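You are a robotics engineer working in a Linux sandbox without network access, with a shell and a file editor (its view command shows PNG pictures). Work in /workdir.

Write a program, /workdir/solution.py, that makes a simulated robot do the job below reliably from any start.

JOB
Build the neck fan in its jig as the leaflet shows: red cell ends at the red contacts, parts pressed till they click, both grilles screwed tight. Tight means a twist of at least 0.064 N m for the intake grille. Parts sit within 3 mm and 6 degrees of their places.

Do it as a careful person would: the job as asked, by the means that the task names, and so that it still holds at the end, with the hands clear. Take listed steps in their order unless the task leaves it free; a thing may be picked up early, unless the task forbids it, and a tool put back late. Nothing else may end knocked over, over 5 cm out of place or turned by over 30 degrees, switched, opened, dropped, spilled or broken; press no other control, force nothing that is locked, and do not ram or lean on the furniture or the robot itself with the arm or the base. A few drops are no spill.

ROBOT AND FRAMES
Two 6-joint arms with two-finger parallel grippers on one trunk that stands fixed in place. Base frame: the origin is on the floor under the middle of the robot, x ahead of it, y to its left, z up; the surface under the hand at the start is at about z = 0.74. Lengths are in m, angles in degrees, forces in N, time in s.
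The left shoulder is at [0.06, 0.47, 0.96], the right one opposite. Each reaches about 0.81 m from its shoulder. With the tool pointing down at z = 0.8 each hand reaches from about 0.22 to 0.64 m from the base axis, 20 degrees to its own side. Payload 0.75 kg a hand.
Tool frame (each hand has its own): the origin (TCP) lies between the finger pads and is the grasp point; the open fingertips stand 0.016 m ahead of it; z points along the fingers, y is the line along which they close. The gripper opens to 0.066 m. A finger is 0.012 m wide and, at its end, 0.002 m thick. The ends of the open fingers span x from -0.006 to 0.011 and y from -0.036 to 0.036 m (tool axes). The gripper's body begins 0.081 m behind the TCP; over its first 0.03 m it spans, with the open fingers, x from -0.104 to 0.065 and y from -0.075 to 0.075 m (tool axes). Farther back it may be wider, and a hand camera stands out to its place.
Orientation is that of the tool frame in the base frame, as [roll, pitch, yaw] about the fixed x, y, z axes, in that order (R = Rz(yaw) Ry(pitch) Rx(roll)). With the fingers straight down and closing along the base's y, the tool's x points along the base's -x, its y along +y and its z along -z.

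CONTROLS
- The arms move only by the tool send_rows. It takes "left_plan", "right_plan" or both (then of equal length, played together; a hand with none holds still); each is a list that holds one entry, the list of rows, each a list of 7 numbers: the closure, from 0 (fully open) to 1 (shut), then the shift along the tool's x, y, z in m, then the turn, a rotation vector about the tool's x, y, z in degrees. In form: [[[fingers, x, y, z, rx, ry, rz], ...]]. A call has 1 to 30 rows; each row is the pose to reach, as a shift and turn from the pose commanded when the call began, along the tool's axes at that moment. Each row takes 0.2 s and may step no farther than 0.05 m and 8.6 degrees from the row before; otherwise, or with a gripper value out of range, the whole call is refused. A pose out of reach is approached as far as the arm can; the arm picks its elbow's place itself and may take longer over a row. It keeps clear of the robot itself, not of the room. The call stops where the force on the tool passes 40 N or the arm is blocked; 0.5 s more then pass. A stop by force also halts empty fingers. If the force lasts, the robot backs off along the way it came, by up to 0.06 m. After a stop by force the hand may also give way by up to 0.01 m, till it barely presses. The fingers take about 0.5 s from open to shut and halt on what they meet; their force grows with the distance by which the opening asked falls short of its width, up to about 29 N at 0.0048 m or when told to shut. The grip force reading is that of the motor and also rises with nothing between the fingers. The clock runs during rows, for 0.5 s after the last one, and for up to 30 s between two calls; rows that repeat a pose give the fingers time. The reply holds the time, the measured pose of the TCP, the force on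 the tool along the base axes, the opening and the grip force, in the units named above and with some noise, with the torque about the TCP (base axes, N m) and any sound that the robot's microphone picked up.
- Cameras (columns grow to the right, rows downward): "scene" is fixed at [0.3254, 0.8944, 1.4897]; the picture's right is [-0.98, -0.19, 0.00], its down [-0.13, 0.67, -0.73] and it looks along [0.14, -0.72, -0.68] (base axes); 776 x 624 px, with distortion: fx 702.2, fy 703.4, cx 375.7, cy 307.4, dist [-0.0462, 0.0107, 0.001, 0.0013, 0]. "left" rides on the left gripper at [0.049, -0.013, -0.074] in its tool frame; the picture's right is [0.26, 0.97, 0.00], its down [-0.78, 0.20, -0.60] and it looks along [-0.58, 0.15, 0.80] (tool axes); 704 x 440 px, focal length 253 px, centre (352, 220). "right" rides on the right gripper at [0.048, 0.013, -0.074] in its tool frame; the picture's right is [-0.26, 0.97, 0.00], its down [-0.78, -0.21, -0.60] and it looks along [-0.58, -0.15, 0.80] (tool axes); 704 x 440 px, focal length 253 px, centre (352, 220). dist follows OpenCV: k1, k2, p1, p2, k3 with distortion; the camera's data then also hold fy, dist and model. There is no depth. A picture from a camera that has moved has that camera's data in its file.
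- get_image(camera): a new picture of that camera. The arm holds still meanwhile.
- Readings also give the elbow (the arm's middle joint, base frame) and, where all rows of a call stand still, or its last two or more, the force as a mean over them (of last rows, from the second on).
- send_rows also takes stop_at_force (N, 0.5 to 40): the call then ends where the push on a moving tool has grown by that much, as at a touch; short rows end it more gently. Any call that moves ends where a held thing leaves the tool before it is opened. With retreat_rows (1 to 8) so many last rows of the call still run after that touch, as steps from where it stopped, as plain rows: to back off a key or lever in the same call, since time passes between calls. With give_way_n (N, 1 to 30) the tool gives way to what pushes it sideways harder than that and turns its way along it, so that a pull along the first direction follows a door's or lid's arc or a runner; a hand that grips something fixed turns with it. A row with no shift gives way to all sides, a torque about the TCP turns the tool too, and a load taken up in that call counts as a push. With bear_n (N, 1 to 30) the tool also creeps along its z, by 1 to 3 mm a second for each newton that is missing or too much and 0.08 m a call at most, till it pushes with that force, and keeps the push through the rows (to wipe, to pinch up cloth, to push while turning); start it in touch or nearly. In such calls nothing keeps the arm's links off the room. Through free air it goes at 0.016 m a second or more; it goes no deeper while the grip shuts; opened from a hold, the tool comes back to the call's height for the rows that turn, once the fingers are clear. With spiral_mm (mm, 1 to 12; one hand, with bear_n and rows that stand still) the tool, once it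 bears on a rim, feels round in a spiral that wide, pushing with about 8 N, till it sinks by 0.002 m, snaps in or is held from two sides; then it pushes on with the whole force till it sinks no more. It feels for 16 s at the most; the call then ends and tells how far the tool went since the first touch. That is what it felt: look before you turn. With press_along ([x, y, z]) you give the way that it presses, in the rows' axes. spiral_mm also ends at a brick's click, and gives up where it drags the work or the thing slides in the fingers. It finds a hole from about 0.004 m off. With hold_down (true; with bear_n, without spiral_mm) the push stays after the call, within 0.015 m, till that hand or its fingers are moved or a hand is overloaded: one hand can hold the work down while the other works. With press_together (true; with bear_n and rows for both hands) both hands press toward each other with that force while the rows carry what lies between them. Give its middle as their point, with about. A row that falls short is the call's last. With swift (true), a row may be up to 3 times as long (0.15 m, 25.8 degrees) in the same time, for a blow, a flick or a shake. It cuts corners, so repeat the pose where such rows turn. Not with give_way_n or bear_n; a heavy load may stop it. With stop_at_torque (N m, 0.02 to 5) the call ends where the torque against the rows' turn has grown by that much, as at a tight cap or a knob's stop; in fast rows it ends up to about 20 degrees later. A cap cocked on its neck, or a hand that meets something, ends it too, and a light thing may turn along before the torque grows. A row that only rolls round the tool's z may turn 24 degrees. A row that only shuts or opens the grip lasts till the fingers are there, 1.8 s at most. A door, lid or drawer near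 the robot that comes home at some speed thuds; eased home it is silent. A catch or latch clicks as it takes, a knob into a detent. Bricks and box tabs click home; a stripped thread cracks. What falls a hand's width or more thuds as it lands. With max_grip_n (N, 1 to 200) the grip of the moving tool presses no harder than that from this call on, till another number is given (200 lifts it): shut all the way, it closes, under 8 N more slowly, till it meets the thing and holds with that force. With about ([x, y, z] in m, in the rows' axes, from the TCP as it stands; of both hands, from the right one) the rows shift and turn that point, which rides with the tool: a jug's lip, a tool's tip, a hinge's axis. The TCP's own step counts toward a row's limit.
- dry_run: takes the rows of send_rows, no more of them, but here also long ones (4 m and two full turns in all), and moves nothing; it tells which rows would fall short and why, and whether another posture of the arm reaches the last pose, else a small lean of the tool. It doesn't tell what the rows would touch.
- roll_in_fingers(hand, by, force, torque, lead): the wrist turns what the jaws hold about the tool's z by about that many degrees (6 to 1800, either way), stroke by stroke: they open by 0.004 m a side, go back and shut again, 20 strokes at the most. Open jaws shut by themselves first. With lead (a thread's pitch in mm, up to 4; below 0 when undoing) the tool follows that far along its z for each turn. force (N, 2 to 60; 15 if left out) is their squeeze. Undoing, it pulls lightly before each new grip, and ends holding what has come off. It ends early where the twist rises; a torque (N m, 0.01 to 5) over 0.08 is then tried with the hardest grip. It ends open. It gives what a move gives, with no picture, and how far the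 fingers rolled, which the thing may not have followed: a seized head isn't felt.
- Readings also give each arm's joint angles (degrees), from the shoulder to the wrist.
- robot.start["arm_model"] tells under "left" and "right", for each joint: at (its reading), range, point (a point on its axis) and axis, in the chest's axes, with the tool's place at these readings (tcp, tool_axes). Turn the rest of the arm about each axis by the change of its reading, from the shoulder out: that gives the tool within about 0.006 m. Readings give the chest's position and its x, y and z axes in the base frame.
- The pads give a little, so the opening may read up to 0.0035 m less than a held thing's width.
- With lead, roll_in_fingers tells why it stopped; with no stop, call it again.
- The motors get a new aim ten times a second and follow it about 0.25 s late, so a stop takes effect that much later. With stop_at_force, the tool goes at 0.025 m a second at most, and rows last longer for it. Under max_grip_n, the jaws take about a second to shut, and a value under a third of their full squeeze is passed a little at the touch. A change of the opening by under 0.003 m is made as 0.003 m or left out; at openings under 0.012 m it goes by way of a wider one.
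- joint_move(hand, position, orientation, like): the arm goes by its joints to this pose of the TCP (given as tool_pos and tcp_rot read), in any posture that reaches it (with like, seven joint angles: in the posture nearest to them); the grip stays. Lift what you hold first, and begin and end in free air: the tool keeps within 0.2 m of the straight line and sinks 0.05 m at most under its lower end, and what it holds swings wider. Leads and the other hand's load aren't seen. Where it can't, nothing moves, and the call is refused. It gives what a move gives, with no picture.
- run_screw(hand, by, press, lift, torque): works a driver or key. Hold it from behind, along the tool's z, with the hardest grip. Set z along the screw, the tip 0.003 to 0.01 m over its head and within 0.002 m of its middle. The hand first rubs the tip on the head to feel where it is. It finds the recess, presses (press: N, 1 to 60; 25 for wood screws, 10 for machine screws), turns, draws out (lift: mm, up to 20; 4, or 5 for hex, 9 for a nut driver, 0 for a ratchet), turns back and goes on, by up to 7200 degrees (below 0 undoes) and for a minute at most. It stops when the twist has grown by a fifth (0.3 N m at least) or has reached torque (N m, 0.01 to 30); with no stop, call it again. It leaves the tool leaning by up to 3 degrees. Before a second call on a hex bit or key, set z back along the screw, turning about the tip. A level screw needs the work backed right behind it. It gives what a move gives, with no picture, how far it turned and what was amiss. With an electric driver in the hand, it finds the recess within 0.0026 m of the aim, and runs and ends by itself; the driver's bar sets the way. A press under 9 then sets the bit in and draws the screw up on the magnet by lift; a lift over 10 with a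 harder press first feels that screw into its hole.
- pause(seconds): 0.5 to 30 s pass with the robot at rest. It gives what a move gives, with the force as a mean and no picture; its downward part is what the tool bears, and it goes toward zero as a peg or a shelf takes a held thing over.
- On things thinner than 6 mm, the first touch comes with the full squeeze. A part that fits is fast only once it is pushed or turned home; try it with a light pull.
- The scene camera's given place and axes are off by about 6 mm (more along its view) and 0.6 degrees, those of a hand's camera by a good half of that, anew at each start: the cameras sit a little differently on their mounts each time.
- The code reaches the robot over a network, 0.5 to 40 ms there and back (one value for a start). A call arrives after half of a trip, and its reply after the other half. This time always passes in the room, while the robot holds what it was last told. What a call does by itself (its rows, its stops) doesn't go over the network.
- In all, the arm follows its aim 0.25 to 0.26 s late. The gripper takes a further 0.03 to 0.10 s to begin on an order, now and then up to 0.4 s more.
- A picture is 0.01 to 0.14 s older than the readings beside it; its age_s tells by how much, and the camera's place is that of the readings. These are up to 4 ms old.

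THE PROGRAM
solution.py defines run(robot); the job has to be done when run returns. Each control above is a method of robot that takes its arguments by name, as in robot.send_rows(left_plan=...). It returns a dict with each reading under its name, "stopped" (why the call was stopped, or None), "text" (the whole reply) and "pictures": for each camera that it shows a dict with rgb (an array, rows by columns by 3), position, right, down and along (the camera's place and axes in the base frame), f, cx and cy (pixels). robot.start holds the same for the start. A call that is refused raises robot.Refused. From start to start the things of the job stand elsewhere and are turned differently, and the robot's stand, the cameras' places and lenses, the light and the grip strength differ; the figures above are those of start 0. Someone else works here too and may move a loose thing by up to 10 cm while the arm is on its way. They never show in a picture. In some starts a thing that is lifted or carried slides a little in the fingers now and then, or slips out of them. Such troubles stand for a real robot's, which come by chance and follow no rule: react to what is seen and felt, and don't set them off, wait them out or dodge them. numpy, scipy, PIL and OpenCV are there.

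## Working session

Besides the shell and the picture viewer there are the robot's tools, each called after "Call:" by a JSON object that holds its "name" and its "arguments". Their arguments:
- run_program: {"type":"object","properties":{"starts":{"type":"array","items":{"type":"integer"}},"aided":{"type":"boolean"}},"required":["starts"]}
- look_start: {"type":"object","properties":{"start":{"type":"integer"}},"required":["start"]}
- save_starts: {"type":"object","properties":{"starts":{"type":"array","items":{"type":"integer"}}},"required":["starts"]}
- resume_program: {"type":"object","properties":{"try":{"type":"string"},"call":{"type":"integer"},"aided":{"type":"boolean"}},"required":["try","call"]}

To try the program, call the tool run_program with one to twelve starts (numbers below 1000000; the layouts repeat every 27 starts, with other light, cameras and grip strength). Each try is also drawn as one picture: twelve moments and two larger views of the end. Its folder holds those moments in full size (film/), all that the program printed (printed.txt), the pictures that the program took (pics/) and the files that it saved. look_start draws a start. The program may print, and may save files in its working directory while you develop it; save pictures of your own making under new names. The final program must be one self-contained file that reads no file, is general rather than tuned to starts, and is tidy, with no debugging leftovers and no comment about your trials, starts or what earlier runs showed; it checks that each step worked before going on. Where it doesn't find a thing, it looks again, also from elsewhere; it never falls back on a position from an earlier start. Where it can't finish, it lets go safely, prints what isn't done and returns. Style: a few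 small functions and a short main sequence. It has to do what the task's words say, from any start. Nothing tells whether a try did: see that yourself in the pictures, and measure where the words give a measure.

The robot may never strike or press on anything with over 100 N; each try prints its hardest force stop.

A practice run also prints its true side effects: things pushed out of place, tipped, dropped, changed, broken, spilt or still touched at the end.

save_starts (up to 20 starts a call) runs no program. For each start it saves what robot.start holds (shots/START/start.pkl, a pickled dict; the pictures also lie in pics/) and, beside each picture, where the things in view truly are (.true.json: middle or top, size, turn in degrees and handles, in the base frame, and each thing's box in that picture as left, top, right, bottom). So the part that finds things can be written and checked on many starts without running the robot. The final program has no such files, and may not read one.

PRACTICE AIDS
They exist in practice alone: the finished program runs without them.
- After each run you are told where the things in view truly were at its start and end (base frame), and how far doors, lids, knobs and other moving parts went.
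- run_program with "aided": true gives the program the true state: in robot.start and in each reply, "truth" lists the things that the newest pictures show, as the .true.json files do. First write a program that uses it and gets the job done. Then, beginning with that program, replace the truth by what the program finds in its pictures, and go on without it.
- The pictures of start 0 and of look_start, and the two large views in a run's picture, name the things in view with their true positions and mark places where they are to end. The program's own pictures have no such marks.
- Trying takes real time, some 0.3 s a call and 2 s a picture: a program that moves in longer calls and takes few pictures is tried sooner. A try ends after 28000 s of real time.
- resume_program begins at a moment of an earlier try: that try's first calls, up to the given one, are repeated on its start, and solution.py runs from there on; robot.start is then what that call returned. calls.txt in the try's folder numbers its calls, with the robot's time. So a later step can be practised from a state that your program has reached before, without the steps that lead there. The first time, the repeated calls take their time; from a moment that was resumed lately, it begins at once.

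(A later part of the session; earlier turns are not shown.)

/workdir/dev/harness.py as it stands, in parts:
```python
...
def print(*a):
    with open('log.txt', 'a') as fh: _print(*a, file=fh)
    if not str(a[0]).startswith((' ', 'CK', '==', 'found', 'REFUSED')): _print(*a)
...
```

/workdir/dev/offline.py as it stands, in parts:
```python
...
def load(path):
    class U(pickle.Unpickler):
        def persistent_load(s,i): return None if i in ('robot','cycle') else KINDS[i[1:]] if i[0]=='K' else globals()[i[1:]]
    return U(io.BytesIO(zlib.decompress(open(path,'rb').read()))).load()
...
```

```bash
cd /workdir; cat src/d_arm.py; cat src/b_models.py | sed -n 95,181p
```

```text
# ---------------------------------------------------------------- the arms

SIGN = {'left': -1, 'right': 1}
MOUNT = {'left': shift(48.5, -13, -74) @ turn(2, 75.17) @ turn(0, -36.63),
         'right': shift(48.5, 13, -74) @ turn(2, 104.83) @ turn(0, -36.63)}
TABLE_Z = 740
STIFFNESS = np.array([110, 300, 300, 50, 50, 50])  # N m per radian
PARKED = np.array([15, -10, 115, 0, 75, 15])
LOWEST, HIGHEST = np.array([-170, -100, 20, -170, 14, -168]), np.array([170, 69, 170, 170, 122, 168])


class Failure(Exception):
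    """Something that ends the job."""


class Trouble(Failure):
    """A step that did not work, and may be tried again."""


def forward(side, q):
    """The tool's pose for six joint angles."""
    s = SIGN[side]
    arm = shift(60, -470 * s, 220) @ turn(2, s * q[0]) @ turn(1, q[1]) @ shift(60, 0, 300) @ turn(1, q[2] - 90)
    return arm @ shift(300) @ turn(0, s * q[3]) @ turn(1, q[4]) @ turn(0, s * q[5]) @ shift(199.7) @ turn(1, 90)


def inverse(side, T):
    """The joint angles for a pose or an array of poses; beyond its reach the elbow's angle is 11."""
    s, upper = SIGN[side], np.hypot(60, 300)
    x, y, z = np.moveaxis(T[..., :3, 3] - 199.7 * T[..., :3, 2] - [60, -470 * s, 220], -1, 0)
    bend = np.arccos(np.clip((x * x + y * y + z * z - upper ** 2 - 300 ** 2) / (600 * upper), -1, 1))
    swing, crank = np.degrees(np.arctan2(y, x)), np.degrees(np.arctan(0.2))
    lift = np.degrees(np.arctan2(np.hypot(x, y), z) - np.arctan2(300 * np.sin(bend), upper + 300 * np.cos(bend))) - crank
    elbow = np.degrees(bend) + crank
    W = turn(1, 90 - lift - elbow) @ turn(2, -swing) @ T @ turn(1, -90)
    wrist = np.degrees([s * np.arctan2(W[..., 1, 0], -W[..., 2, 0]), np.arccos(np.clip(W[..., 0, 0], -1, 1)),
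                        s * np.arctan2(W[..., 0, 1], W[..., 0, 2])])
    return np.stack([s * swing, lift, elbow, *wrist], -1)


class Arm:
    """One arm. Its poses are true ones in the world: the readings, corrected by what its camera saw."""

    DOUBT = np.array([1, 1.5, 1.5, 2.5, 2.5, 2.5, 30, 30, 2, 0.2, 0.2, 5, 0.5, 0.5, 0.5, 0.2, 0.2, 0.2])

    def __init__(self, robot, side, sounds):
        self.robot, self.side, self.sounds, self.closure, self.drags, self.failures = robot, side, sounds, 0.0, [], []
        self.load = self.width = self.grip = self.pinched = None
        self.mount, self.stand, self.errors, self.sightings = MOUNT[side], shift(-420, -60), np.zeros(18), []
        self.read(robot.start)

    def read(self, reply):
        T = shift(*np.multiply(reply[self.side + '_tool_pos'], 1000) - [0, 0, TABLE_Z])
        T[:3, :3] = Rotation.from_euler('xyz', reply[self.side + '_tcp_rot'], degrees=True).as_matrix()
        self.q, self.opening = inverse(self.side, T), 1000 * reply[self.side + '_gripper_width']
        self.force, self.moment, self.reply = np.array(reply[self.side + '_force']), np.array(reply[self.side + '_moment']), reply
        self.sounds.update({sound: reply['text'].count(sound) for sound in ('snap', 'pop')})
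        if self.load:
            self.load.trail = [(self.tool @ inv(self.grip) @ self.load.kind.middle)[:2, 3]] + self.load.trail[:1]
            if self.opening < max(self.width - 4, self.width / 2):
                self.load = None
                raise Trouble('it slipped out of the fingers')

    def take(self, part, pose):
        """Notes that the fingers have closed on a part at this pose."""
        self.load, self.width = part, self.opening
        self.grip = self.pinched = inv(pose) @ self.tool

    @property
    def pressure(self):
        """The upward force, beyond what the joints' friction showed while the tool was sinking freely."""
        return self.force[2] - np.median(self.drags[-5:] or [3])

    def model(self, q, errors):
        """The errors are six joint offsets, a twist of the arm's stand and a twist of its hand."""
        return from_twist(errors[6:12]) @ self.stand @ forward(self.side, (q + errors[:6]).T) @ from_twist(errors[12:])

    @property
    def tool(self):
        return self.model(self.q, self.errors)

    def joints(self, T):
        before, after = from_twist(self.errors[6:12]) @ self.stand, from_twist(self.errors[12:])
        return inverse(self.side, inv(before) @ T @ inv(after)) - self.errors[:6]

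    def reaches(self, T):
        q = self.joints(T)
        return ((q > LOWEST) & (q < HIGHEST)).all(-1)

    def learn(self, q, camera, covariance):
        """Adds a measured camera pose and fits the arm's errors to all of them."""
        floor = np.diag(np.square([0.5, 0.5, 0.5, 0.15, 0.15, 0.15]))
        self.sightings.append((q, camera, np.linalg.cholesky(inv(4 * covariance + floor)).T))
        qs, cameras, weights = map(np.array, zip(*self.sightings))

        def misses(errors):
            miss = to_twist(cameras @ inv(self.model(qs, errors) @ self.mount))
            return np.r_[(weights @ miss[..., None]).ravel(), errors / self.DOUBT]
        self.errors = least_squares(misses, self.errors, loss='soft_l1', f_scale=2, xtol=1e-4, ftol=1e-4).x

    def view(self, picture, q, opening):
        return View(picture, self.model(q, self.errors) @ self.mount, finger_shape(opening).at(inv(self.mount)))

    def photograph(self):
        reply = self.robot.get_image(camera=self.side)
        return reply['pictures'][self.side], self.q, self.opening

    def find_mount(self):
        """Measures where the camera sits from where it sees the fingertips."""
        upright = turn(0, 180)
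        view = View(self.photograph()[0], upright @ MOUNT[self.side], None)
        tool, quality, _ = fit(view, finger_shape(self.opening), upright, [3, 3, 3, 0.2, 0.2, 0.2], reaches=(30, 10, 4, 3))
        self.mount = inv(tool) @ view.pose
        return quality > 0.75

    def aim(self, target, distance, yaw, tilt):
        """The tool pose from which the target shows in the clear upper part of the picture."""
        T = turn(2, yaw) @ turn(1, -tilt) @ DOWN
        return shift(*(target - apply(T @ self.mount, distance * unit(np.array([0, -0.4, 1]))))) @ T

    def rows(self, moves, **options):
        plan = [[self.closure, *(np.divide(move, [1000, 1000, 1000, 1, 1, 1])).tolist()] for move in moves]
        height = self.tool[2, 3]
        try:
            self.read(self.robot.send_rows(**{self.side + '_plan': [plan]}, **options))
        except self.robot.Refused:
            raise Trouble('the arm refused a move')
        if self.tool[2, 3] < height - 1.5 and self.pressure < 6:
            self.drags.append(self.force[2])

    def open_to(self, opening, **options):
        self.closure = float(np.clip(1 - opening / 66, 0, 1))
        self.rows(np.zeros((3, 6)), **options)

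    def swing(self, q):
        """Goes to these joint angles, through free air."""
        goal, self.drags = forward(self.side, q), []
        try:
            self.read(self.robot.joint_move(hand=self.side, position=((goal[:3, 3] + [0, 0, TABLE_Z]) / 1000).tolist(),
                                            orientation=Rotation.from_matrix(goal[:3, :3]).as_euler('xyz', degrees=True).tolist(),
                                            like=np.insert(q, 2, 0).tolist()))
        except self.robot.Refused:
            log('REFUSED', self.q, q)
            raise Trouble('the arm found no way')

    def follow(self, path, **options):
        """Moves through these joint angles."""
        self.rows(to_twist(inv(forward(self.side, self.q)) @ forward(self.side, path.T)), **options)

    def change(self, angles, count=2):
        """Adds these joint angles to the commanded ones."""
        move = to_twist(inv(forward(self.side, self.q)) @ forward(self.side, self.q + angles))
        self.rows(np.linspace(0, move, count + 1)[1:])

    def step(self, T):
        """Makes good the way from where the tool is to T."""
        self.change(self.joints(T) - self.q, min(int(norm((T - self.tool)[:3, 3]) / 4 + norm(self.joints(T) - self.q)) + 2, 30))

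    def creep(self, T, drop):
        """Sinks a little and steers the fingertips over T. The big joints stick, so only the wrist steers."""
        steering = np.eye(6)[[1, 3, 4, 5]]
        poses = np.r_[self.model(self.q + steering, self.errors), [T]] @ TIP
        here = self.tool @ TIP
        *effects, miss = np.c_[poses[:, :3, 3] - here[:3, 3], to_twist(poses @ inv(here))[:, 5]]
        self.change(np.linalg.solve(np.transpose(effects), [*0.7 * miss[:2], -drop, 0.5 * miss[3]]) @ steering)

    def wind(self, axis, angle, **options):
        """Turns the hand clockwise round an upright axis."""
        poses = shift(*axis) @ turn(2, np.linspace(0, -angle, int(angle / 8.2) + 2)[1:]) @ shift(*-axis) @ self.tool
        self.follow(self.joints(poses), **options)

    def miss(self, T):
        """Where the fingertips are, counted from where they would be at T."""
        return ((self.tool - T) @ TIP)[:3, 3]

    def push(self, force, moment=(0, 0, 0)):
        """Adds this force and moment at the fingertips, by asking of each joint what they would bend it."""
        poses = self.model(self.q + np.eye(6), self.errors)
        levers, axes = ((poses - self.tool) @ TIP)[:, :3, 3] * np.degrees(0.001), to_twist(poses @ inv(self.tool))[:, 3:]
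        self.change(np.degrees((levers @ force + axes @ moment) / STIFFNESS), 2 + int(norm(force) / 4))

    def ease(self):
        """Takes back what the hand presses with, downward and sideways, so that it does not spring when it comes free."""
        start = self.tool
        fs = []  #dev
        for _ in range(5):
            self.rows(np.zeros((3, 6)))
            force = self.reply[self.side + '_mean force'] - np.array([0, 0, 2])
            fs.append(np.round(force))  #dev
            if norm(force) < 5 or norm(self.miss(start)) > 4.5:
                break
            self.push(0.7 * force, self.moment * [0.7, 0.7, 0])
        log('  ease', *fs, self.moment, 'moved', self.miss(start), to_twist(self.tool @ inv(start))[3:])

    def bearing(self, force):
        """The options with which a move presses straight down."""
        return {'bear_n': force, 'press_along': (-self.tool[2, :3]).tolist()}

    def spiral(self, force):
        self.rows(np.zeros((8, 6)), spiral_mm=3, **self.bearing(force))
        self.shape, self.period, self.sides, self.rests, self.skews, self.sway = shape, period, sides, rests, np.array(skews), sway
        self.spins, self.holes = turn(2, np.arange(0, 360, period or 15)) if spins is None else spins, holes
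        points = shape.faces.reshape(-1, 3)
        self.middle = shift(*(points.min(0) + points.max(0)) / 2)
        self.radius = norm(apply(inv(self.middle), points), axis=1).max()
        self.holds = [(hold(*place, tilt), width) for *place, width in pinches for tilt in TILTS]
        self.turners = [(shift(z=z) @ turn(axis, -angle) @ hold(0, 0, -depth, yaw + half, tilt), width)
                        for axis, angle, _, z, depth, yaw, width in sides for half in (0, 180) for tilt in TILTS]
        if holes or not period:
            self.turners += [(self.middle @ turn(0, 180) @ inv(self.middle) @ grip, width) for grip, width in self.holds]

    def on_table(self, T):
        """The pose in which the part touches the table while it leans as at T."""
        T = inv(level(T)) @ T
        return shift(*(self.middle - T @ self.middle)[:2, 3], -apply(T, self.shape.faces)[..., 2].min()) @ T

    def stages(self, pose):
        """The legs that a part may need from this pose on, the last first: its holds, and how it is let go and picked up."""
        stages = [(self.holds, self.rests[-1], self.rests[-1])] * 3
        if self.sides and pose[2, 2] < 0.95:
            axis, angle, release, *_ = max(self.sides, key=lambda side: abs(pose[2, 1 - side[0]]))
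            leaning, lying, over = (self.on_table(turn(axis, a)) for a in (release, angle, 180))
            stages += [(self.turners, *pair) for pair in ((shift(z=1) @ leaning, lying), (lying, lying), (lying, over), (over, over))]
        return stages


def disc(shape, x, z, holes=()):
    """A round kind of part that is pinched at x, z."""
    width, _, height = np.ptp(shape.faces.reshape(-1, 3), axis=0)
    return Kind(shape, 0, [(x, 0, z, 0, width)], [(1, 90, 30, height / 2, 3.3, 0, width)], holes=holes)


DOWN, TIP, TILTS = turn(1, 180), shift(3.2, 0, 16.4), (*range(-40, 41, 8), 44, 48, 52)
SHELL, JIG, LEAFLET, TOP = shell_shape(), jig_shape(), leaflet_shape(), patch(oblong(600, 1300, 100), -0.2, TABLE)
MOTOR = lathe([(0, 0), (11.15, 0), (11.15, 9.5), (9.7, 9.5), (9.7, 9), (5.5, 9), (5.5, 9.5), (4, 9.5), (4, 0.1), (0, 0.1)],
              [DARK, (60, 70, 65), SHINE, COPPER, COPPER, COPPER, SHINE, DARK, DARK])
IMPELLER = lathe([(0, 0), (22, 0), (22.1, 18.6), (19.6, 18.6), (19.6, 11.5), (2, 11.5), (0, 11.5)], [WHITE] * 5 + [DARK], n=32)
CELL = lathe([(0, -32.3), (9.1, -32.3), (9.1, 21.5), (9.1, 32.3), (4, 32.3), (0, 32.3)], [STEEL, PURPLE, RED, RED, STEEL])
SWITCH = (board_shape([GREEN, (75, 128, 90), (78, 128, 92)]) + prism(oblong(12, 12), 1.5, 11.5, (55, 56, 55))
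          + lathe([(2.05, 11.5), (2.05, 25.6), (0, 25.6)], WHITE, n=12))
SOCKET = (board_shape(NAVY) + prism(oblong(9.2, 11.3), 1.5, 15.9, [SHINE, (60, 80, 115), SHINE])
          + patch(oblong(2.6, 8), 15.9, (80, 80, 80)))
GRILLE = lathe([(0, 0), (2.5, 0), (5.5, 0), (19.1, 0), (23.6, 0), (23.6, 9.6), (19.1, 9.6), (5.5, 9.6), (0, 9.6)],
               [(70, 70, 72), GREY, SPOKES, GREY, GREY, GREY, SPOKES, GREY], n=32)
BUTTON = lathe([(0, 0), (2.3, 0), (7, 0), (7, 7.6), (5.87, 9.6), (0, 9.6)], [(150, 85, 35), ORANGE, ORANGE, (205, 120, 50), ORANGE])
COVER_PINCHES = [(x, 0, 6, yaw, 62.2 - x / 6) for x in (35, 55, 80) for yaw in (0, 180)]
BOARD_SIDES = [(1, 108, 30, 0.75, 3.3, 0, 23), (1, 108, 30, 0.75, 0.5, 0, 23), (0, 112, 30, 0.75, 3.3, 90, 19.1)]
KINDS = {
    'motor': disc(MOTOR, 0, 4.5),
    'impeller': disc(IMPELLER, 0, 12),
    'cell': Kind(CELL.at(turn(1, 90)), 360, [(0, 0, -4, yaw, 18.2) for yaw in (0, 180)], rests=[shift(z=14.5), shift(z=9.1)],
                 spins=turn(0, np.arange(-24, 25, 12)), sway=(40, 0)),
    'switch board': Kind(SWITCH, 180, [(0, 0, 4.5, yaw, 12) for yaw in (0, 90)]
                         + [(0, 0, 15, yaw, 4.1) for yaw in (30, 45, 60, 120, 135, 150)],
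                         BOARD_SIDES, [shift(z=6) @ turn(1, -108) @ shift(z=-13), np.eye(4)]),
    'charge board': Kind(SOCKET, 180, [(0, 0, 7, 0, 11.3), (0, 0, 7, 90, 9.2)], BOARD_SIDES),
    'socket cover': Kind(cover_shape(oblong(5, 10.6, 119.4)), 360, COVER_PINCHES, sway=(20, 35)),
    'button cover': Kind(cover_shape(arc(3.9, x=119.4)), 360, COVER_PINCHES, sway=(20, 35)),
    'grille': disc(GRILLE, -1.5, 4, [(0, 0, 2.4)]),
    'pad': Kind(curved_bar((69.3, 69, 72.5), 0, 13.5, GREY, -66), 360,
                [(*arc(66, a, a, 1, -66)[0], 4 if abs(a) < 50 else 7, a + yaw, 24.2) for a in range(-60, 61, 12) for yaw in (90, -90)],
                [(1, 90, 52, 6.75, 0, 90, 13.5)], skews=(-24, -12, 12, 24), sway=(90, 20), holes=[(-15.4, y, 3.3) for y in (42.5, -42.5)]),
    'button': disc(BUTTON, 0, 2, [(0, 0, 2.4)]),
}

# How each part goes in: the heights above its place at which it meets something, the height at which it can come to rest
# before it is pressed or turned, where fingertips can press it (x, y, z, opening), and how wide the fingers have room to open.
Fitting = collections.namedtuple('Fitting', 'gates give tops room', defaults=[66])
FITTINGS = {
    'motor': Fitting((30, 10), 4, [(0, 0, 9.5, 13)]),
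    'impeller': Fitting((20,), 4, [(0, 0, 11.5, 12)], 48.5),
    'cell': Fitting((12,), 3.5, [(0, 0, 9.1, 0)]),
    'switch board': Fitting((5,), 3.5, [(0, 0, 11.5, 7.5), (0, 0, 25.6, 0)]),
    'charge board': Fitting((5,), 3.5, [(0, 0, 15.9, 4)]),
    'socket cover': Fitting((14,), 4, [(55, 0, 18.3, 0)]),
    'button cover': Fitting((12,), 4, [(55, 0, 18.3, 0)]),
    'grille': Fitting((7,), 4.5, []),
    'pad': Fitting((6,), 3, [(-5, 0, 13.5, 0), (-13, 30, 13.5, 0), (-13, -30, 13.5, 0)]),
    'button': Fitting((6,), 3.5, [(0, 0, 9.6, 0)]),
}

# The leaflet's steps: each part with its place in the shell.
STEPS = [('motor', 0, 66, 11.3), ('motor', 0, -66, 11.3), ('impeller', 0, 66, 12.8), ('impeller', 0, -66, 12.8),
         ('cell', 67.9, 66, 20.7), ('cell', 67.9, -66, 20.7),
         ('switch board', 118.8, -66, 16.1), ('charge board', 118.8, 66, 16.1),
         ('socket cover', 0, 66, 17.3), ('button cover', 0, -66, 17.3), ('grille', 0, 66, 35.7), ('grille', 0, -66, 35.7),
         ('pad', 185.6, 0, 22.5), ('button', 118.8, -66, 37)]
```

```bash
cd /workdir; cat src/e_bench.py; cat dev/final.py; cat dev/t1.py
```

```text
# ---------------------------------------------------------------- the bench and the ways across it

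HOVER = 65  # the height from which the hand comes down
PLAY, SLACK = 10, 7  # how much wider than a part the fingers open, to pick it up and to let it go
TOUCH, PUSH = 4.5, 33  # the force that counts as a touch, and the hardest push
FIRM = 0.3  # the twist (N m) at which a grille is tight for sure, whatever the joints' friction adds
THREAD = 1000  # the least turn that brings a grille down its thread
SURE = 0.36  # the score above which a find of the survey needs no closer look
FAINT, CLEAR = 0.03, 0.075  # the scores above which a lost part may be there, and is
LEGS = 14  # how often a part may be picked up
SHELL_DOUBT = [2.5, 2.5, 2, 0.6, 0.6, 0.8]  # how far off an arm may see the shell
CLOCKWISE = turn(2, np.arange(0, -360, -10))
SLIDES = [shift(x) for x in (0, 4, -4, 8, -8)] + [turn(1, 15), turn(1, -15)]  # how a part may move in the grip
Leg = collections.namedtuple('Leg', 'arm source grip width target final')


class Part:
    """A part with its place in the shell.

    While it is lost it has no pose, only a trail of where it last was. Decoys are poses at which it was wrongly seen.
    """

    def __init__(self, name, *place):
        self.name, self.kind, self.goal = name, KINDS[name], shift(*place)
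        self.pose, self.trail, self.decoys, self.searches, self.fitted = None, [], [], 0, False

    @property
    def shape(self):
        return self.kind.shape.at(self.pose)

    def lose(self):
        self.pose, self.trail = None, [(self.pose @ self.kind.middle)[:2, 3]]


class Relief:
    """The heights of whatever stands on the table, grown sideways by 1, 6 and 15 mm."""

    def __init__(self, shape):
        heights = from_above(shape, LOW, HIGH, 1)[0].copy()
        self.fine, self.near, self.wide = (cv2.dilate(heights, np.ones((2 * r + 1, 2 * r + 1))) for r in (1, 6, 15))

    def gap(self, heights, points):
        """The least height of each set of points above the relief."""
        return (points[..., 2] - heights[cells(points, 1)]).min(-1)


def strain(arm, poses, opening, relief):
    """How awkward each of these tool poses is to come down to; infinite if out of reach or obstructed."""
    q, cost = arm.joints(poses), np.full(poses.shape[:-2], np.inf)
    ok = arm.reaches(poses) & arm.reaches(shift(z=HOVER) @ poses)
    T, (tips, body) = poses[ok], hand_points(opening)
    room, tips = relief.gap(relief.wide, apply(T, body)), apply(T, tips)
    gaze = np.degrees(np.arccos(-T[:, 2, :3] @ unit(TIP[:3, 3] - arm.mount[:3, 3])))
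    stretch = np.maximum((q[ok][:, [1, 2, 4]] - [60, 55, 32]) / [4, -20, -10], 0)
    posture = (lean(T) / 25) ** 2 + (gaze / 55) ** 4 + (stretch ** 2).sum(1) + (q[ok][:, 5] / 160) ** 4
    crowding = 1.5 * (relief.gap(relief.near, tips) < 0) + np.clip(1 - room / 25, 0, 1)
    for failed in arm.failures:
        posture += (norm((T - failed)[:, :3, 3], axis=1) < 30) * np.where((T * failed)[:, :3, :3].sum((1, 2)) > 2.7, 3, 1)
    cost[ok] = np.where((relief.gap(relief.fine, tips) > 0.3) & (room > 5), posture + crowding, np.inf)
    return cost


def cheapest(arms, kind, holds, sources, targets, onward, relief):
    """For each source pose, the cost of the best leg to any target plus its onward cost; and that leg for the first."""
    costs, best, final = np.full(len(sources), np.inf), None, onward.max() == 0
    near = np.argsort(onward)[:300]
    ends, awry = targets[near, None] @ kind.spins, np.r_[[0] * len(kind.spins), 3 + np.abs(kind.skews) / 6]
    for arm, (grip, width) in itertools.product(arms, holds):
        pinch = shift(*(grip @ TIP)[:3, 3])
        starts = sources[:, None] @ np.r_[kind.spins, pinch @ turn(2, kind.skews) @ inv(pinch)]
        shaky = 5 * (width < 6) + apart(pinch, kind.middle) / 20
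        placing = (1 if final else 0.5) * strain(arm, ends @ grip, width + SLACK, relief) + onward[near, None] + shaky
        if placing.min() < costs.max():
            picking = 0.5 * strain(arm, starts @ grip, width + PLAY, relief) + awry
            if picking[0].min() + placing.min() < costs[0]:
                best = Leg(arm, starts[0, picking[0].argmin()], grip, width, ends.reshape(-1, 4, 4)[placing.argmin()], final)
            costs = np.minimum(costs, picking.min(1) + placing.min())
    return costs, best


class Bench:
    """All that is known of the work place. Bare marks the free table top, in squares of 4 mm."""

    def __init__(self, robot):
        self.sounds = collections.Counter()
        self.arms = [Arm(robot, side, self.sounds) for side in SIGN]
        self.parts = [Part(*step) for step in STEPS]
        self.furniture, self.bare = JIG, None

    @property
    def clicked(self):
        """Whether the part that is being fitted has clicked home, and all that popped out has clicked again."""
        return self.sounds['snap'] - self.sounds['pop'] > sum(p.fitted and p.name != 'grille' for p in self.parts)

    def scene(self, without=None):
        return sum([self.furniture, SHELL] + [p.shape for p in self.parts if p.pose is not None and p is not without])

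    def assembly(self, without=None):
        return sum([SHELL] + [p.shape for p in self.parts if p.pose is p.goal and p is not without])

    def spots(self, kind, period, relief):
        """Poses on the table in which a part has room around it: the roomiest in each square of 48 mm."""
        room = 4 * cv2.distanceTransform(np.uint8(self.bare & (relief.fine[::4, ::4] == 0)), cv2.DIST_L2, 5)
        outline = np.unique(np.round(np.r_[kind.shape.faces.mean(1), kind.shape.faces[:, 0]] * [1, 1, 0] / 6) * 6, axis=0)
        squares = np.array([[shift(x + dx, y + dy) for dx in (0, 12, -12, 24) for dy in (0, 12, -12, 24)]
                            for x in range(-168, 220, 48) for y in range(-432, 433, 48)])
        spots = []
        for yaw in range(0, period or 1, 30):
            least = np.minimum(room[cells(apply(squares @ turn(2, yaw), outline), 4)].min(-1), 32)
            spots.append(squares[np.arange(len(squares)), least.argmax(1)][least.max(1) >= 12] @ turn(2, yaw))
        return np.concatenate(spots)

    def route(self, part):
        """The part to move next and its leg: straight to its place, or by way of free spots on the table."""
        kind, relief, stages = part.kind, Relief(self.scene(without=part)), part.kind.stages(part.pose)
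        spots = self.spots(kind, 360 if len(stages) > 3 else kind.period, relief)
        onward, legs = np.zeros(1), []
        for holds, release, rest in stages:
            costs, leg = cheapest(self.arms, kind, holds, np.r_[[part.pose], spots @ rest],
                                  spots @ release if legs else part.goal[None], onward, relief)
            onward = np.minimum(costs[1:] + 1.5, onward if legs and release is rest else np.inf)
            legs.append((costs[0], leg))
            cost, leg = min(legs, key=lambda item: item[0])
            if cost <= onward.min(initial=np.inf):
                break
        self.cost = cost  #dev
        return (part, leg) if leg else self.way_out(part)

    def way_out(self, part):
        """A part and a leg that free a hemmed-in one: a loose neighbour goes to a free spot, or it is pinched higher up."""
        outline = part.shape.faces[:, 0, :2]
        loose = [other for other in self.parts if other.pose is not None and not other.fitted and other is not part]
        near = [other for other in loose if norm(other.shape.edges.mean(1)[:, None, :2] - outline, axis=2).min() < 25]
        for each, higher in [(other, 0) for other in near] + [(part, 4.5)]:
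            kind, relief = each.kind, Relief(self.scene(without=each))
            spots = self.spots(kind, kind.period, relief) @ kind.rests[-1]
            distance = norm((spots @ kind.middle - part.pose @ part.kind.middle)[:, :2, 3], axis=1)
            holds = [(shift(z=higher) @ grip, width) for grip, width in kind.holds]
            leg = cheapest(self.arms, kind, holds, each.pose[None], spots, 1 + np.abs(distance - 150) / 50, relief)[1]
            if leg:
                return each, leg
        part.lose()
        raise Trouble('no hand can take it to its place')

    def travel(self, arm, goal):
        """Goes to these joint angles by the most direct way that clears everything; the other arm stands aside."""
        for other in self.arms:
            if other is not arm and np.abs(other.q - PARKED).max() > 10:
                self.travel_alone(other, PARKED)
        self.travel_alone(arm, goal)

    def travel_alone(self, arm, goal):
        relief, points = Relief(self.scene()), np.concatenate(hand_points(arm.opening))[::2]
        if arm.load:
            points = np.r_[points, apply(inv(arm.grip), arm.load.kind.shape.faces.mean(1))]

        def room(path):
            qs = np.concatenate([np.linspace(a, b, 25) for a, b in zip([arm.q] + path, path)])
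            return min(relief.gap(relief.wide, apply(arm.model(qs, arm.errors), points)).min(), 18)
        ends = np.array([arm.q, goal])
        raised = [arm.joints(shift(z=z) @ arm.model(ends, arm.errors)).clip(LOWEST, HIGHEST) for z in (30, 80)]
        tucked = np.where([1, 0, 0, 1, 0, 1], ends, PARKED)
        for q in max(([*way, goal] for way in [[], *raised, tucked]), key=room):
            for stage in np.linspace(arm.q, q, int(np.abs(q - arm.q).max() / 60) + 2)[1:]:
                arm.swing(stage)

    def look_at(self, arm, target, distance=310, yaws=range(-60, 61, 20), unlike=()):
        """A shot of a point from the handiest pose unlike those of the given views, or None if there is no such pose."""
        poses = np.array([arm.aim(np.array(target), distance, yaw, tilt) for yaw in yaws for tilt in (-15, 0, 15, 30, 45)])
        cost = strain(arm, shift(z=-40) @ poses, 66, Relief(self.scene()))
        for view in unlike:
            cost += 10 * np.maximum(0.7 - norm(unit((poses @ arm.mount)[:, :3, 3] - target) - unit(view.pose[:3, 3] - target), axis=1), 0)
        if cost.min() < np.inf:
            self.travel(arm, arm.joints(poses[cost.argmin()]))
            if arm.closure:
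                arm.open_to(66)
            return arm.photograph()
"""Writes solution.py without the development lines, and lists unused names."""
import ast, glob, re, sys
s = ''.join(open(f).read() for f in sorted(glob.glob('/workdir/src/[a-y]_*.py')))
s = ''.join(l for l in s.splitlines(True) if not re.match(r'\s*(log|snap|checkpoint)\(', l) and not l.rstrip().endswith('#dev'))
for a, b in [("""    frame, quality, covariance = fit(view, bench.assembly(), guess, spread, others, (10, 4, 3), 900)
    return frame
""", """    return fit(view, bench.assembly(), guess, spread, others, (10, 4, 3), 900)[0]
"""), ("""    shell = sight_shell(bench, arm, view, shell)
    return shell
""", """    return sight_shell(bench, arm, view, shell)
""")]:
    assert s.count(a) == 1, a
    s = s.replace(a, b)
tree = ast.parse(s)
names = [n for n in ast.walk(tree) if isinstance(n, ast.Name)]
loaded = {n.id for n in names if isinstance(n.ctx, ast.Load)} | {n.attr for n in ast.walk(tree) if isinstance(n, ast.Attribute) and isinstance(n.ctx, ast.Load)}
for f in ast.walk(tree):
    if isinstance(f, ast.FunctionDef):
        N = [n for n in ast.walk(f) if isinstance(n, ast.Name)]
        un = ({n.id for n in N if isinstance(n.ctx, ast.Store)} | {a.arg for a in f.args.args}) - {n.id for n in N if isinstance(n.ctx, ast.Load)} - {'_', 'self'}
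        if un: print('unused in', f.name, un)
        if f.name not in loaded and not f.name.startswith('__') and f.name != 'run': print('never called', f.name)
    if isinstance(f, ast.Attribute) and isinstance(f.ctx, ast.Store) and f.attr not in loaded: print('attribute never read', f.attr)
print('unused globals', {n.id for st in tree.body if isinstance(st, ast.Assign) for t in st.targets for n in ast.walk(t) if isinstance(n, ast.Name)} - loaded)
import builtins
defined = {n.id for n in names if isinstance(n.ctx, ast.Store)} | {n.name for n in ast.walk(tree) if isinstance(n, (ast.FunctionDef, ast.ClassDef, ast.ExceptHandler))} | {n.arg for n in ast.walk(tree) if isinstance(n, ast.arg)} | {n.asname or n.name for n in ast.walk(tree) if isinstance(n, ast.alias)} | set(dir(builtins))
print('undefined', {n.id for n in names} - defined)
print(len(s.splitlines()), 'lines; longest', sorted((len(l), k + 1) for k, l in enumerate(s.splitlines()))[-12:])
open('/workdir/solution.py', 'w').write(s)
import sys; sys.path.insert(0,"/workdir")
import json,numpy as np,solution as S,collections,sys
from PIL import Image
from numpy.linalg import inv
from scipy.spatial.transform import Rotation as R
np.set_printoptions(precision=1,suppress=True,linewidth=200)
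def shot(run,name,opening=66):
    side=name.split('_')[1]
    j=json.load(open(f'runs/{run}/pics/{name}.json'))
    C=np.eye(4); C[:3,:3]=R.from_matrix(np.array([j['right'],j['down'],j['along']]).T).as_matrix(); C[:3,3]=np.array(j['position'])*1000-[0,0,740]
    j['rgb']=np.array(Image.open(f'runs/{run}/pics/{name}.png').convert('RGB'))
    return j,S.inverse(side,C@inv(S.MOUNT[side])),opening
class Rob:
    start={f'{s}_{k}':v for s in('left','right') for k,v in dict(tool_pos=[.3,.1,1],tcp_rot=[180,0,180],gripper_width=.066,force=[0,0,0],moment=[0,0,0]).items()}|{'text':''}
_fit=S.fit
def calib(run,names,stand=None):
    arm=S.Arm(Rob,names[0].split('_')[1],collections.Counter())
    if stand is not None: arm.stand=stand
    for n in names:
        qs=[]
        def f(*a,**k):
            r=_fit(*a,**k); qs.append((round(float(r[1]),2),S.to_twist(r[0]))); return r
        S.fit=f; S.sight_jig(arm,shot(run,n)); S.fit=_fit
        print(n,len(arm.sightings),*qs)
    return arm
if __name__=='__main__':
    L=calib('064_start238',[f'{n:03d}_left' for n in (5,8,11,14,17)])
    calib('064_start238',[f'{n:03d}_right' for n in (23,27,31)],L.stand)
    L=calib('064_start230',[f'{n:03d}_left' for n in (5,8,11,14,17)])
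    for n,w in ((500,17),(532,17),(534,17),(571,25),(617,25),(658,66),(660,66)):
        v=L.view(*shot('064_start230',f'{n}_left',w))
        J,qj,_=S.fit(v,S.JIG,np.eye(4),[4,4,4,1,1,1],S.SHELL,(14,6,3),900)
        sh=S.SHELL+S.IMPELLER.at(S.shift(0,66,12.8))+S.IMPELLER.at(S.shift(0,-66,12.8))
        F,q,_=max((S.fit(v,sh,J@S.shift(x,y,z),[6,6,4,2,2,3],None,(14,6,3),900) for x in(-8,0,8) for y in(-8,0,8) for z in (0,6)),key=lambda r:r[1])
        F0,q0,_=S.fit(v,sh,np.eye(4),S.SHELL_DOUBT,S.JIG,(10,4,3),900)
        print(n,'jig',round(qj,2),S.to_twist(J),'shell',round(q,2),S.to_twist(inv(J)@F),'narrow',round(q0,2),S.to_twist(inv(J)@F0))
```

```bash
cd /workdir; cat src/a_geo.py; cat dev/ed.py; grep -n "def cells" -A6 src/c_vision.py; python - <<'E'
import pickle,glob
f=sorted(glob.glob('shots/*/start.pkl'))[0]
d=pickle.load(open(f,'rb'))
print([ (j['range']) for j in d['arm_model']['left']['joints']] if 'joints' in d['arm_model']['left'] else d['arm_model']['left'])
E
```

```text
"""Builds the neck fan in its jig. Lengths are in mm and angles in degrees; z = 0 is the table top.

Parts are found by fitting small 3D models to the edges in the hand cameras' pictures. The jig
serves as the calibration target for both arms, and the fingertips for the cameras' mounts.
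"""
import collections
import functools
import itertools

import cv2
import numpy as np
from numpy.linalg import inv, norm
from scipy.optimize import least_squares
from scipy.spatial.transform import Rotation


# ---------------------------------------------------------------- poses

def shift(x=0, y=0, z=0):
    T = np.eye(4)
    T[:3, 3] = x, y, z
    return T


def turn(axis, angle):
    """The turn about axis 0, 1 or 2; for an array of angles, an array of poses."""
    angle, i, j = np.radians(angle), (axis + 1) % 3, (axis + 2) % 3
    T = np.tile(np.eye(4), np.shape(angle) + (1, 1))
    T[..., i, i] = T[..., j, j] = np.cos(angle)
    T[..., j, i], T[..., i, j] = np.sin(angle), -np.sin(angle)
    return T


def to_twist(T):
    return np.concatenate([T[..., :3, 3], Rotation.from_matrix(T[..., :3, :3]).as_rotvec(degrees=True)], -1)


def from_twist(v):
    T = shift(*v[:3])
    T[:3, :3] = Rotation.from_rotvec(v[3:], degrees=True).as_matrix()
    return T


def apply(T, points):
    return np.asarray(points) @ np.swapaxes(T[..., :3, :3], -1, -2) + (T[:3, 3] if T.ndim == 2 else T[..., None, :3, 3])


def unit(v):
    return v / (norm(v, axis=-1, keepdims=True) + 1e-12)


def level(T):
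    """The pose on the table below T, with T's heading."""
    return shift(*T[:2, 3]) @ turn(2, np.degrees(np.arctan2(T[1, 0], T[0, 0])))


def lean(T):
    """The angle between a pose's z axis and the vertical."""
    return np.degrees(np.arccos(np.minimum(np.abs(T[..., 2, 2]), 1)))


def apart(A, B):
    return norm(A[:2, 3] - B[:2, 3])


LOW, HIGH = np.array([-550, -750]), np.array([650, 750])  # the corners of all maps of the table
SQUARES = np.dstack(np.meshgrid(*(np.arange(a + 2, b, 4) for a, b in zip(LOW, HIGH))))


def cells(points, size):
    """The rows and columns of these points in a map with squares of this size."""
    i, j = np.moveaxis(np.clip(points[..., :2] - LOW, 0, HIGH - LOW - 1).astype(int) // size, -1, 0)
    return j, i


# ---------------------------------------------------------------- shapes

class Shape:
    """Coloured triangles and their edges, each edge with the normals on its two sides."""

    def __init__(self, faces, colours, edges, sides, sharp):
        self.faces, self.colours, self.edges, self.sides, self.sharp = faces, colours, edges, sides, sharp

    def __add__(self, other):
        return Shape(*(np.concatenate(pair) for pair in zip(vars(self).values(), vars(other).values())))

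    def __radd__(self, zero):
        return self

    def at(self, T):
        return Shape(apply(T, self.faces), self.colours, apply(T, self.edges), self.sides @ T[:3, :3].T, self.sharp)

    def only_edges(self, keep):
        return Shape(self.faces, self.colours, self.edges[keep], self.sides[keep], self.sharp[keep])


def loft(rings, colour):
    """The skin over a row of closed rings, with one colour in all or one for each band."""
    A = np.asarray(rings, float)
    B, (m, n) = np.roll(A, -1, 1), A.shape[:2]
    colour = np.broadcast_to(np.reshape(colour, (-1, 1, 3)).astype(float), (m - 1, n, 3))
    normal = unit(np.cross(B[1:] - A[:-1], A[1:] - B[:-1]))
    padded = np.concatenate([-normal[:1], normal, -normal[-1:]])
    faces = np.concatenate([np.stack([A[:-1], B[:-1], B[1:]], 2), np.stack([A[:-1], B[1:], A[1:]], 2)]).reshape(-1, 3, 3)
    edges = np.concatenate([np.stack([A, B], 2), np.stack([A[:-1], A[1:]], 2)]).reshape(-1, 2, 3)
    sides = np.concatenate([np.stack([padded[:-1], padded[1:]], 2),
                            np.stack([np.roll(normal, 1, 1), normal], 2)]).reshape(-1, 2, 3)
    sharp = (sides[:, 0] * sides[:, 1]).sum(1) < 0.75
    sharp[n:(m - 1) * n] |= (colour[1:] != colour[:-1]).any(2).ravel()
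    solid = norm(np.cross(faces[:, 1] - faces[:, 0], faces[:, 2] - faces[:, 0]), axis=1) > 1e-6
    shape = Shape(faces[solid], np.concatenate([colour, colour]).reshape(-1, 3)[solid], edges, sides, sharp)
    return shape.only_edges(norm(edges[:, 1] - edges[:, 0], axis=1) > 1e-6)


def stack(levels, colour):
    """The skin over a row of (outline, height)."""
    return loft([np.c_[outline, np.full(len(outline), z)] for outline, z in levels], colour)


def arc(r, start=0, end=345, n=24, x=0, y=0):
    a = np.radians(np.linspace(start, end, n))
    return np.c_[x + r * np.cos(a), y + r * np.sin(a)]


def oblong(dx, dy, x=0, y=0):
    return np.array([[1, -1], [1, 1], [-1, 1], [-1, -1]]) * [dx / 2, dy / 2] + [x, y]


def lathe(profile, colour, x=0, y=0, n=24):
    return stack([(arc(r, 0, 360 - 360 / n, n, x, y), z) for r, z in profile], colour)


def prism(outline, low, high, colour):
    middle = 0 * outline + outline.mean(0)
    return stack([(middle, low), (outline, low), (outline, high), (middle, high)], colour)


def patch(outline, z, colour):
    """A flat mark that faces up."""
    return stack([(outline, z + 0.05), (0 * outline + outline.mean(0), z + 0.05)], colour)


def from_above(shape, low, high, cell):
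    """Heights and colours of a shape seen from above, between two corners; rows run along y."""
    image = np.zeros((*np.ceil((high - low) / cell).astype(int)[::-1], 4), np.float32) + np.float32([0, *TABLE])
    A, B, C = shape.faces.transpose(1, 0, 2)
    tops, upward = shape.faces[:, :, 2].max(1), unit(np.cross(B - A, C - A))[:, 2]
    corners = np.int32(((shape.faces[:, :, :2] - low) / cell - 0.5) * 16)
    for k in sorted(np.flatnonzero(upward > 0.05), key=tops.__getitem__):
        cv2.fillConvexPoly(image, corners[k], (tops[k], *shape.colours[k] * (0.55 + 0.45 * upward[k])), shift=4)
    return image[..., 0], image[..., 1:]
def sub(f,a,b):
    f='/workdir/'+f; s=open(f).read(); assert s.count(a)==1,(f,s.count(a),a); open(f,'w').write(s.replace(a,b))
{'at': [51.23, 13.84, 0.0, 81.83, 0.1, 85.57, 51.04], 'range': [[-175.0, 175.0], [-104.0, 70.0], [0.0, 0.0], [2.0, 178.0], [-175.0, 175.0], [-105.0, 126.0], [-175.0, 175.0]], 'point': [[0.06, 0.47, -0.048], [0.06, 0.47, 0.0], [0.06, 0.47, 0.0], [0.1412, 0.369, 0.277], [0.2658, 0.2138, 0.2573], [0.3281, 0.1362, 0.2474], [0.3265, 0.1379, 0.1426]], 'axis': [[0.0, 0.0, -1.0], [0.7796, 0.6262, 0.0], [0.0, 0.0, 0.0], [0.7796, 0.6262, 0.0], [-0.6232, 0.7758, 0.0989], [0.7795, 0.6264, -0.0018], [0.015, -0.0158, 0.9998]], 'slides': [False, False, False, False, False, False, False], 'tcp': [0.3252, 0.1394, 0.0477], 'tool_axes': [[-0.9999, 0.0022, 0.0143], [0.0024, 0.9999, 0.0158], [-0.0142, 0.0158, -0.9998]]}
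```

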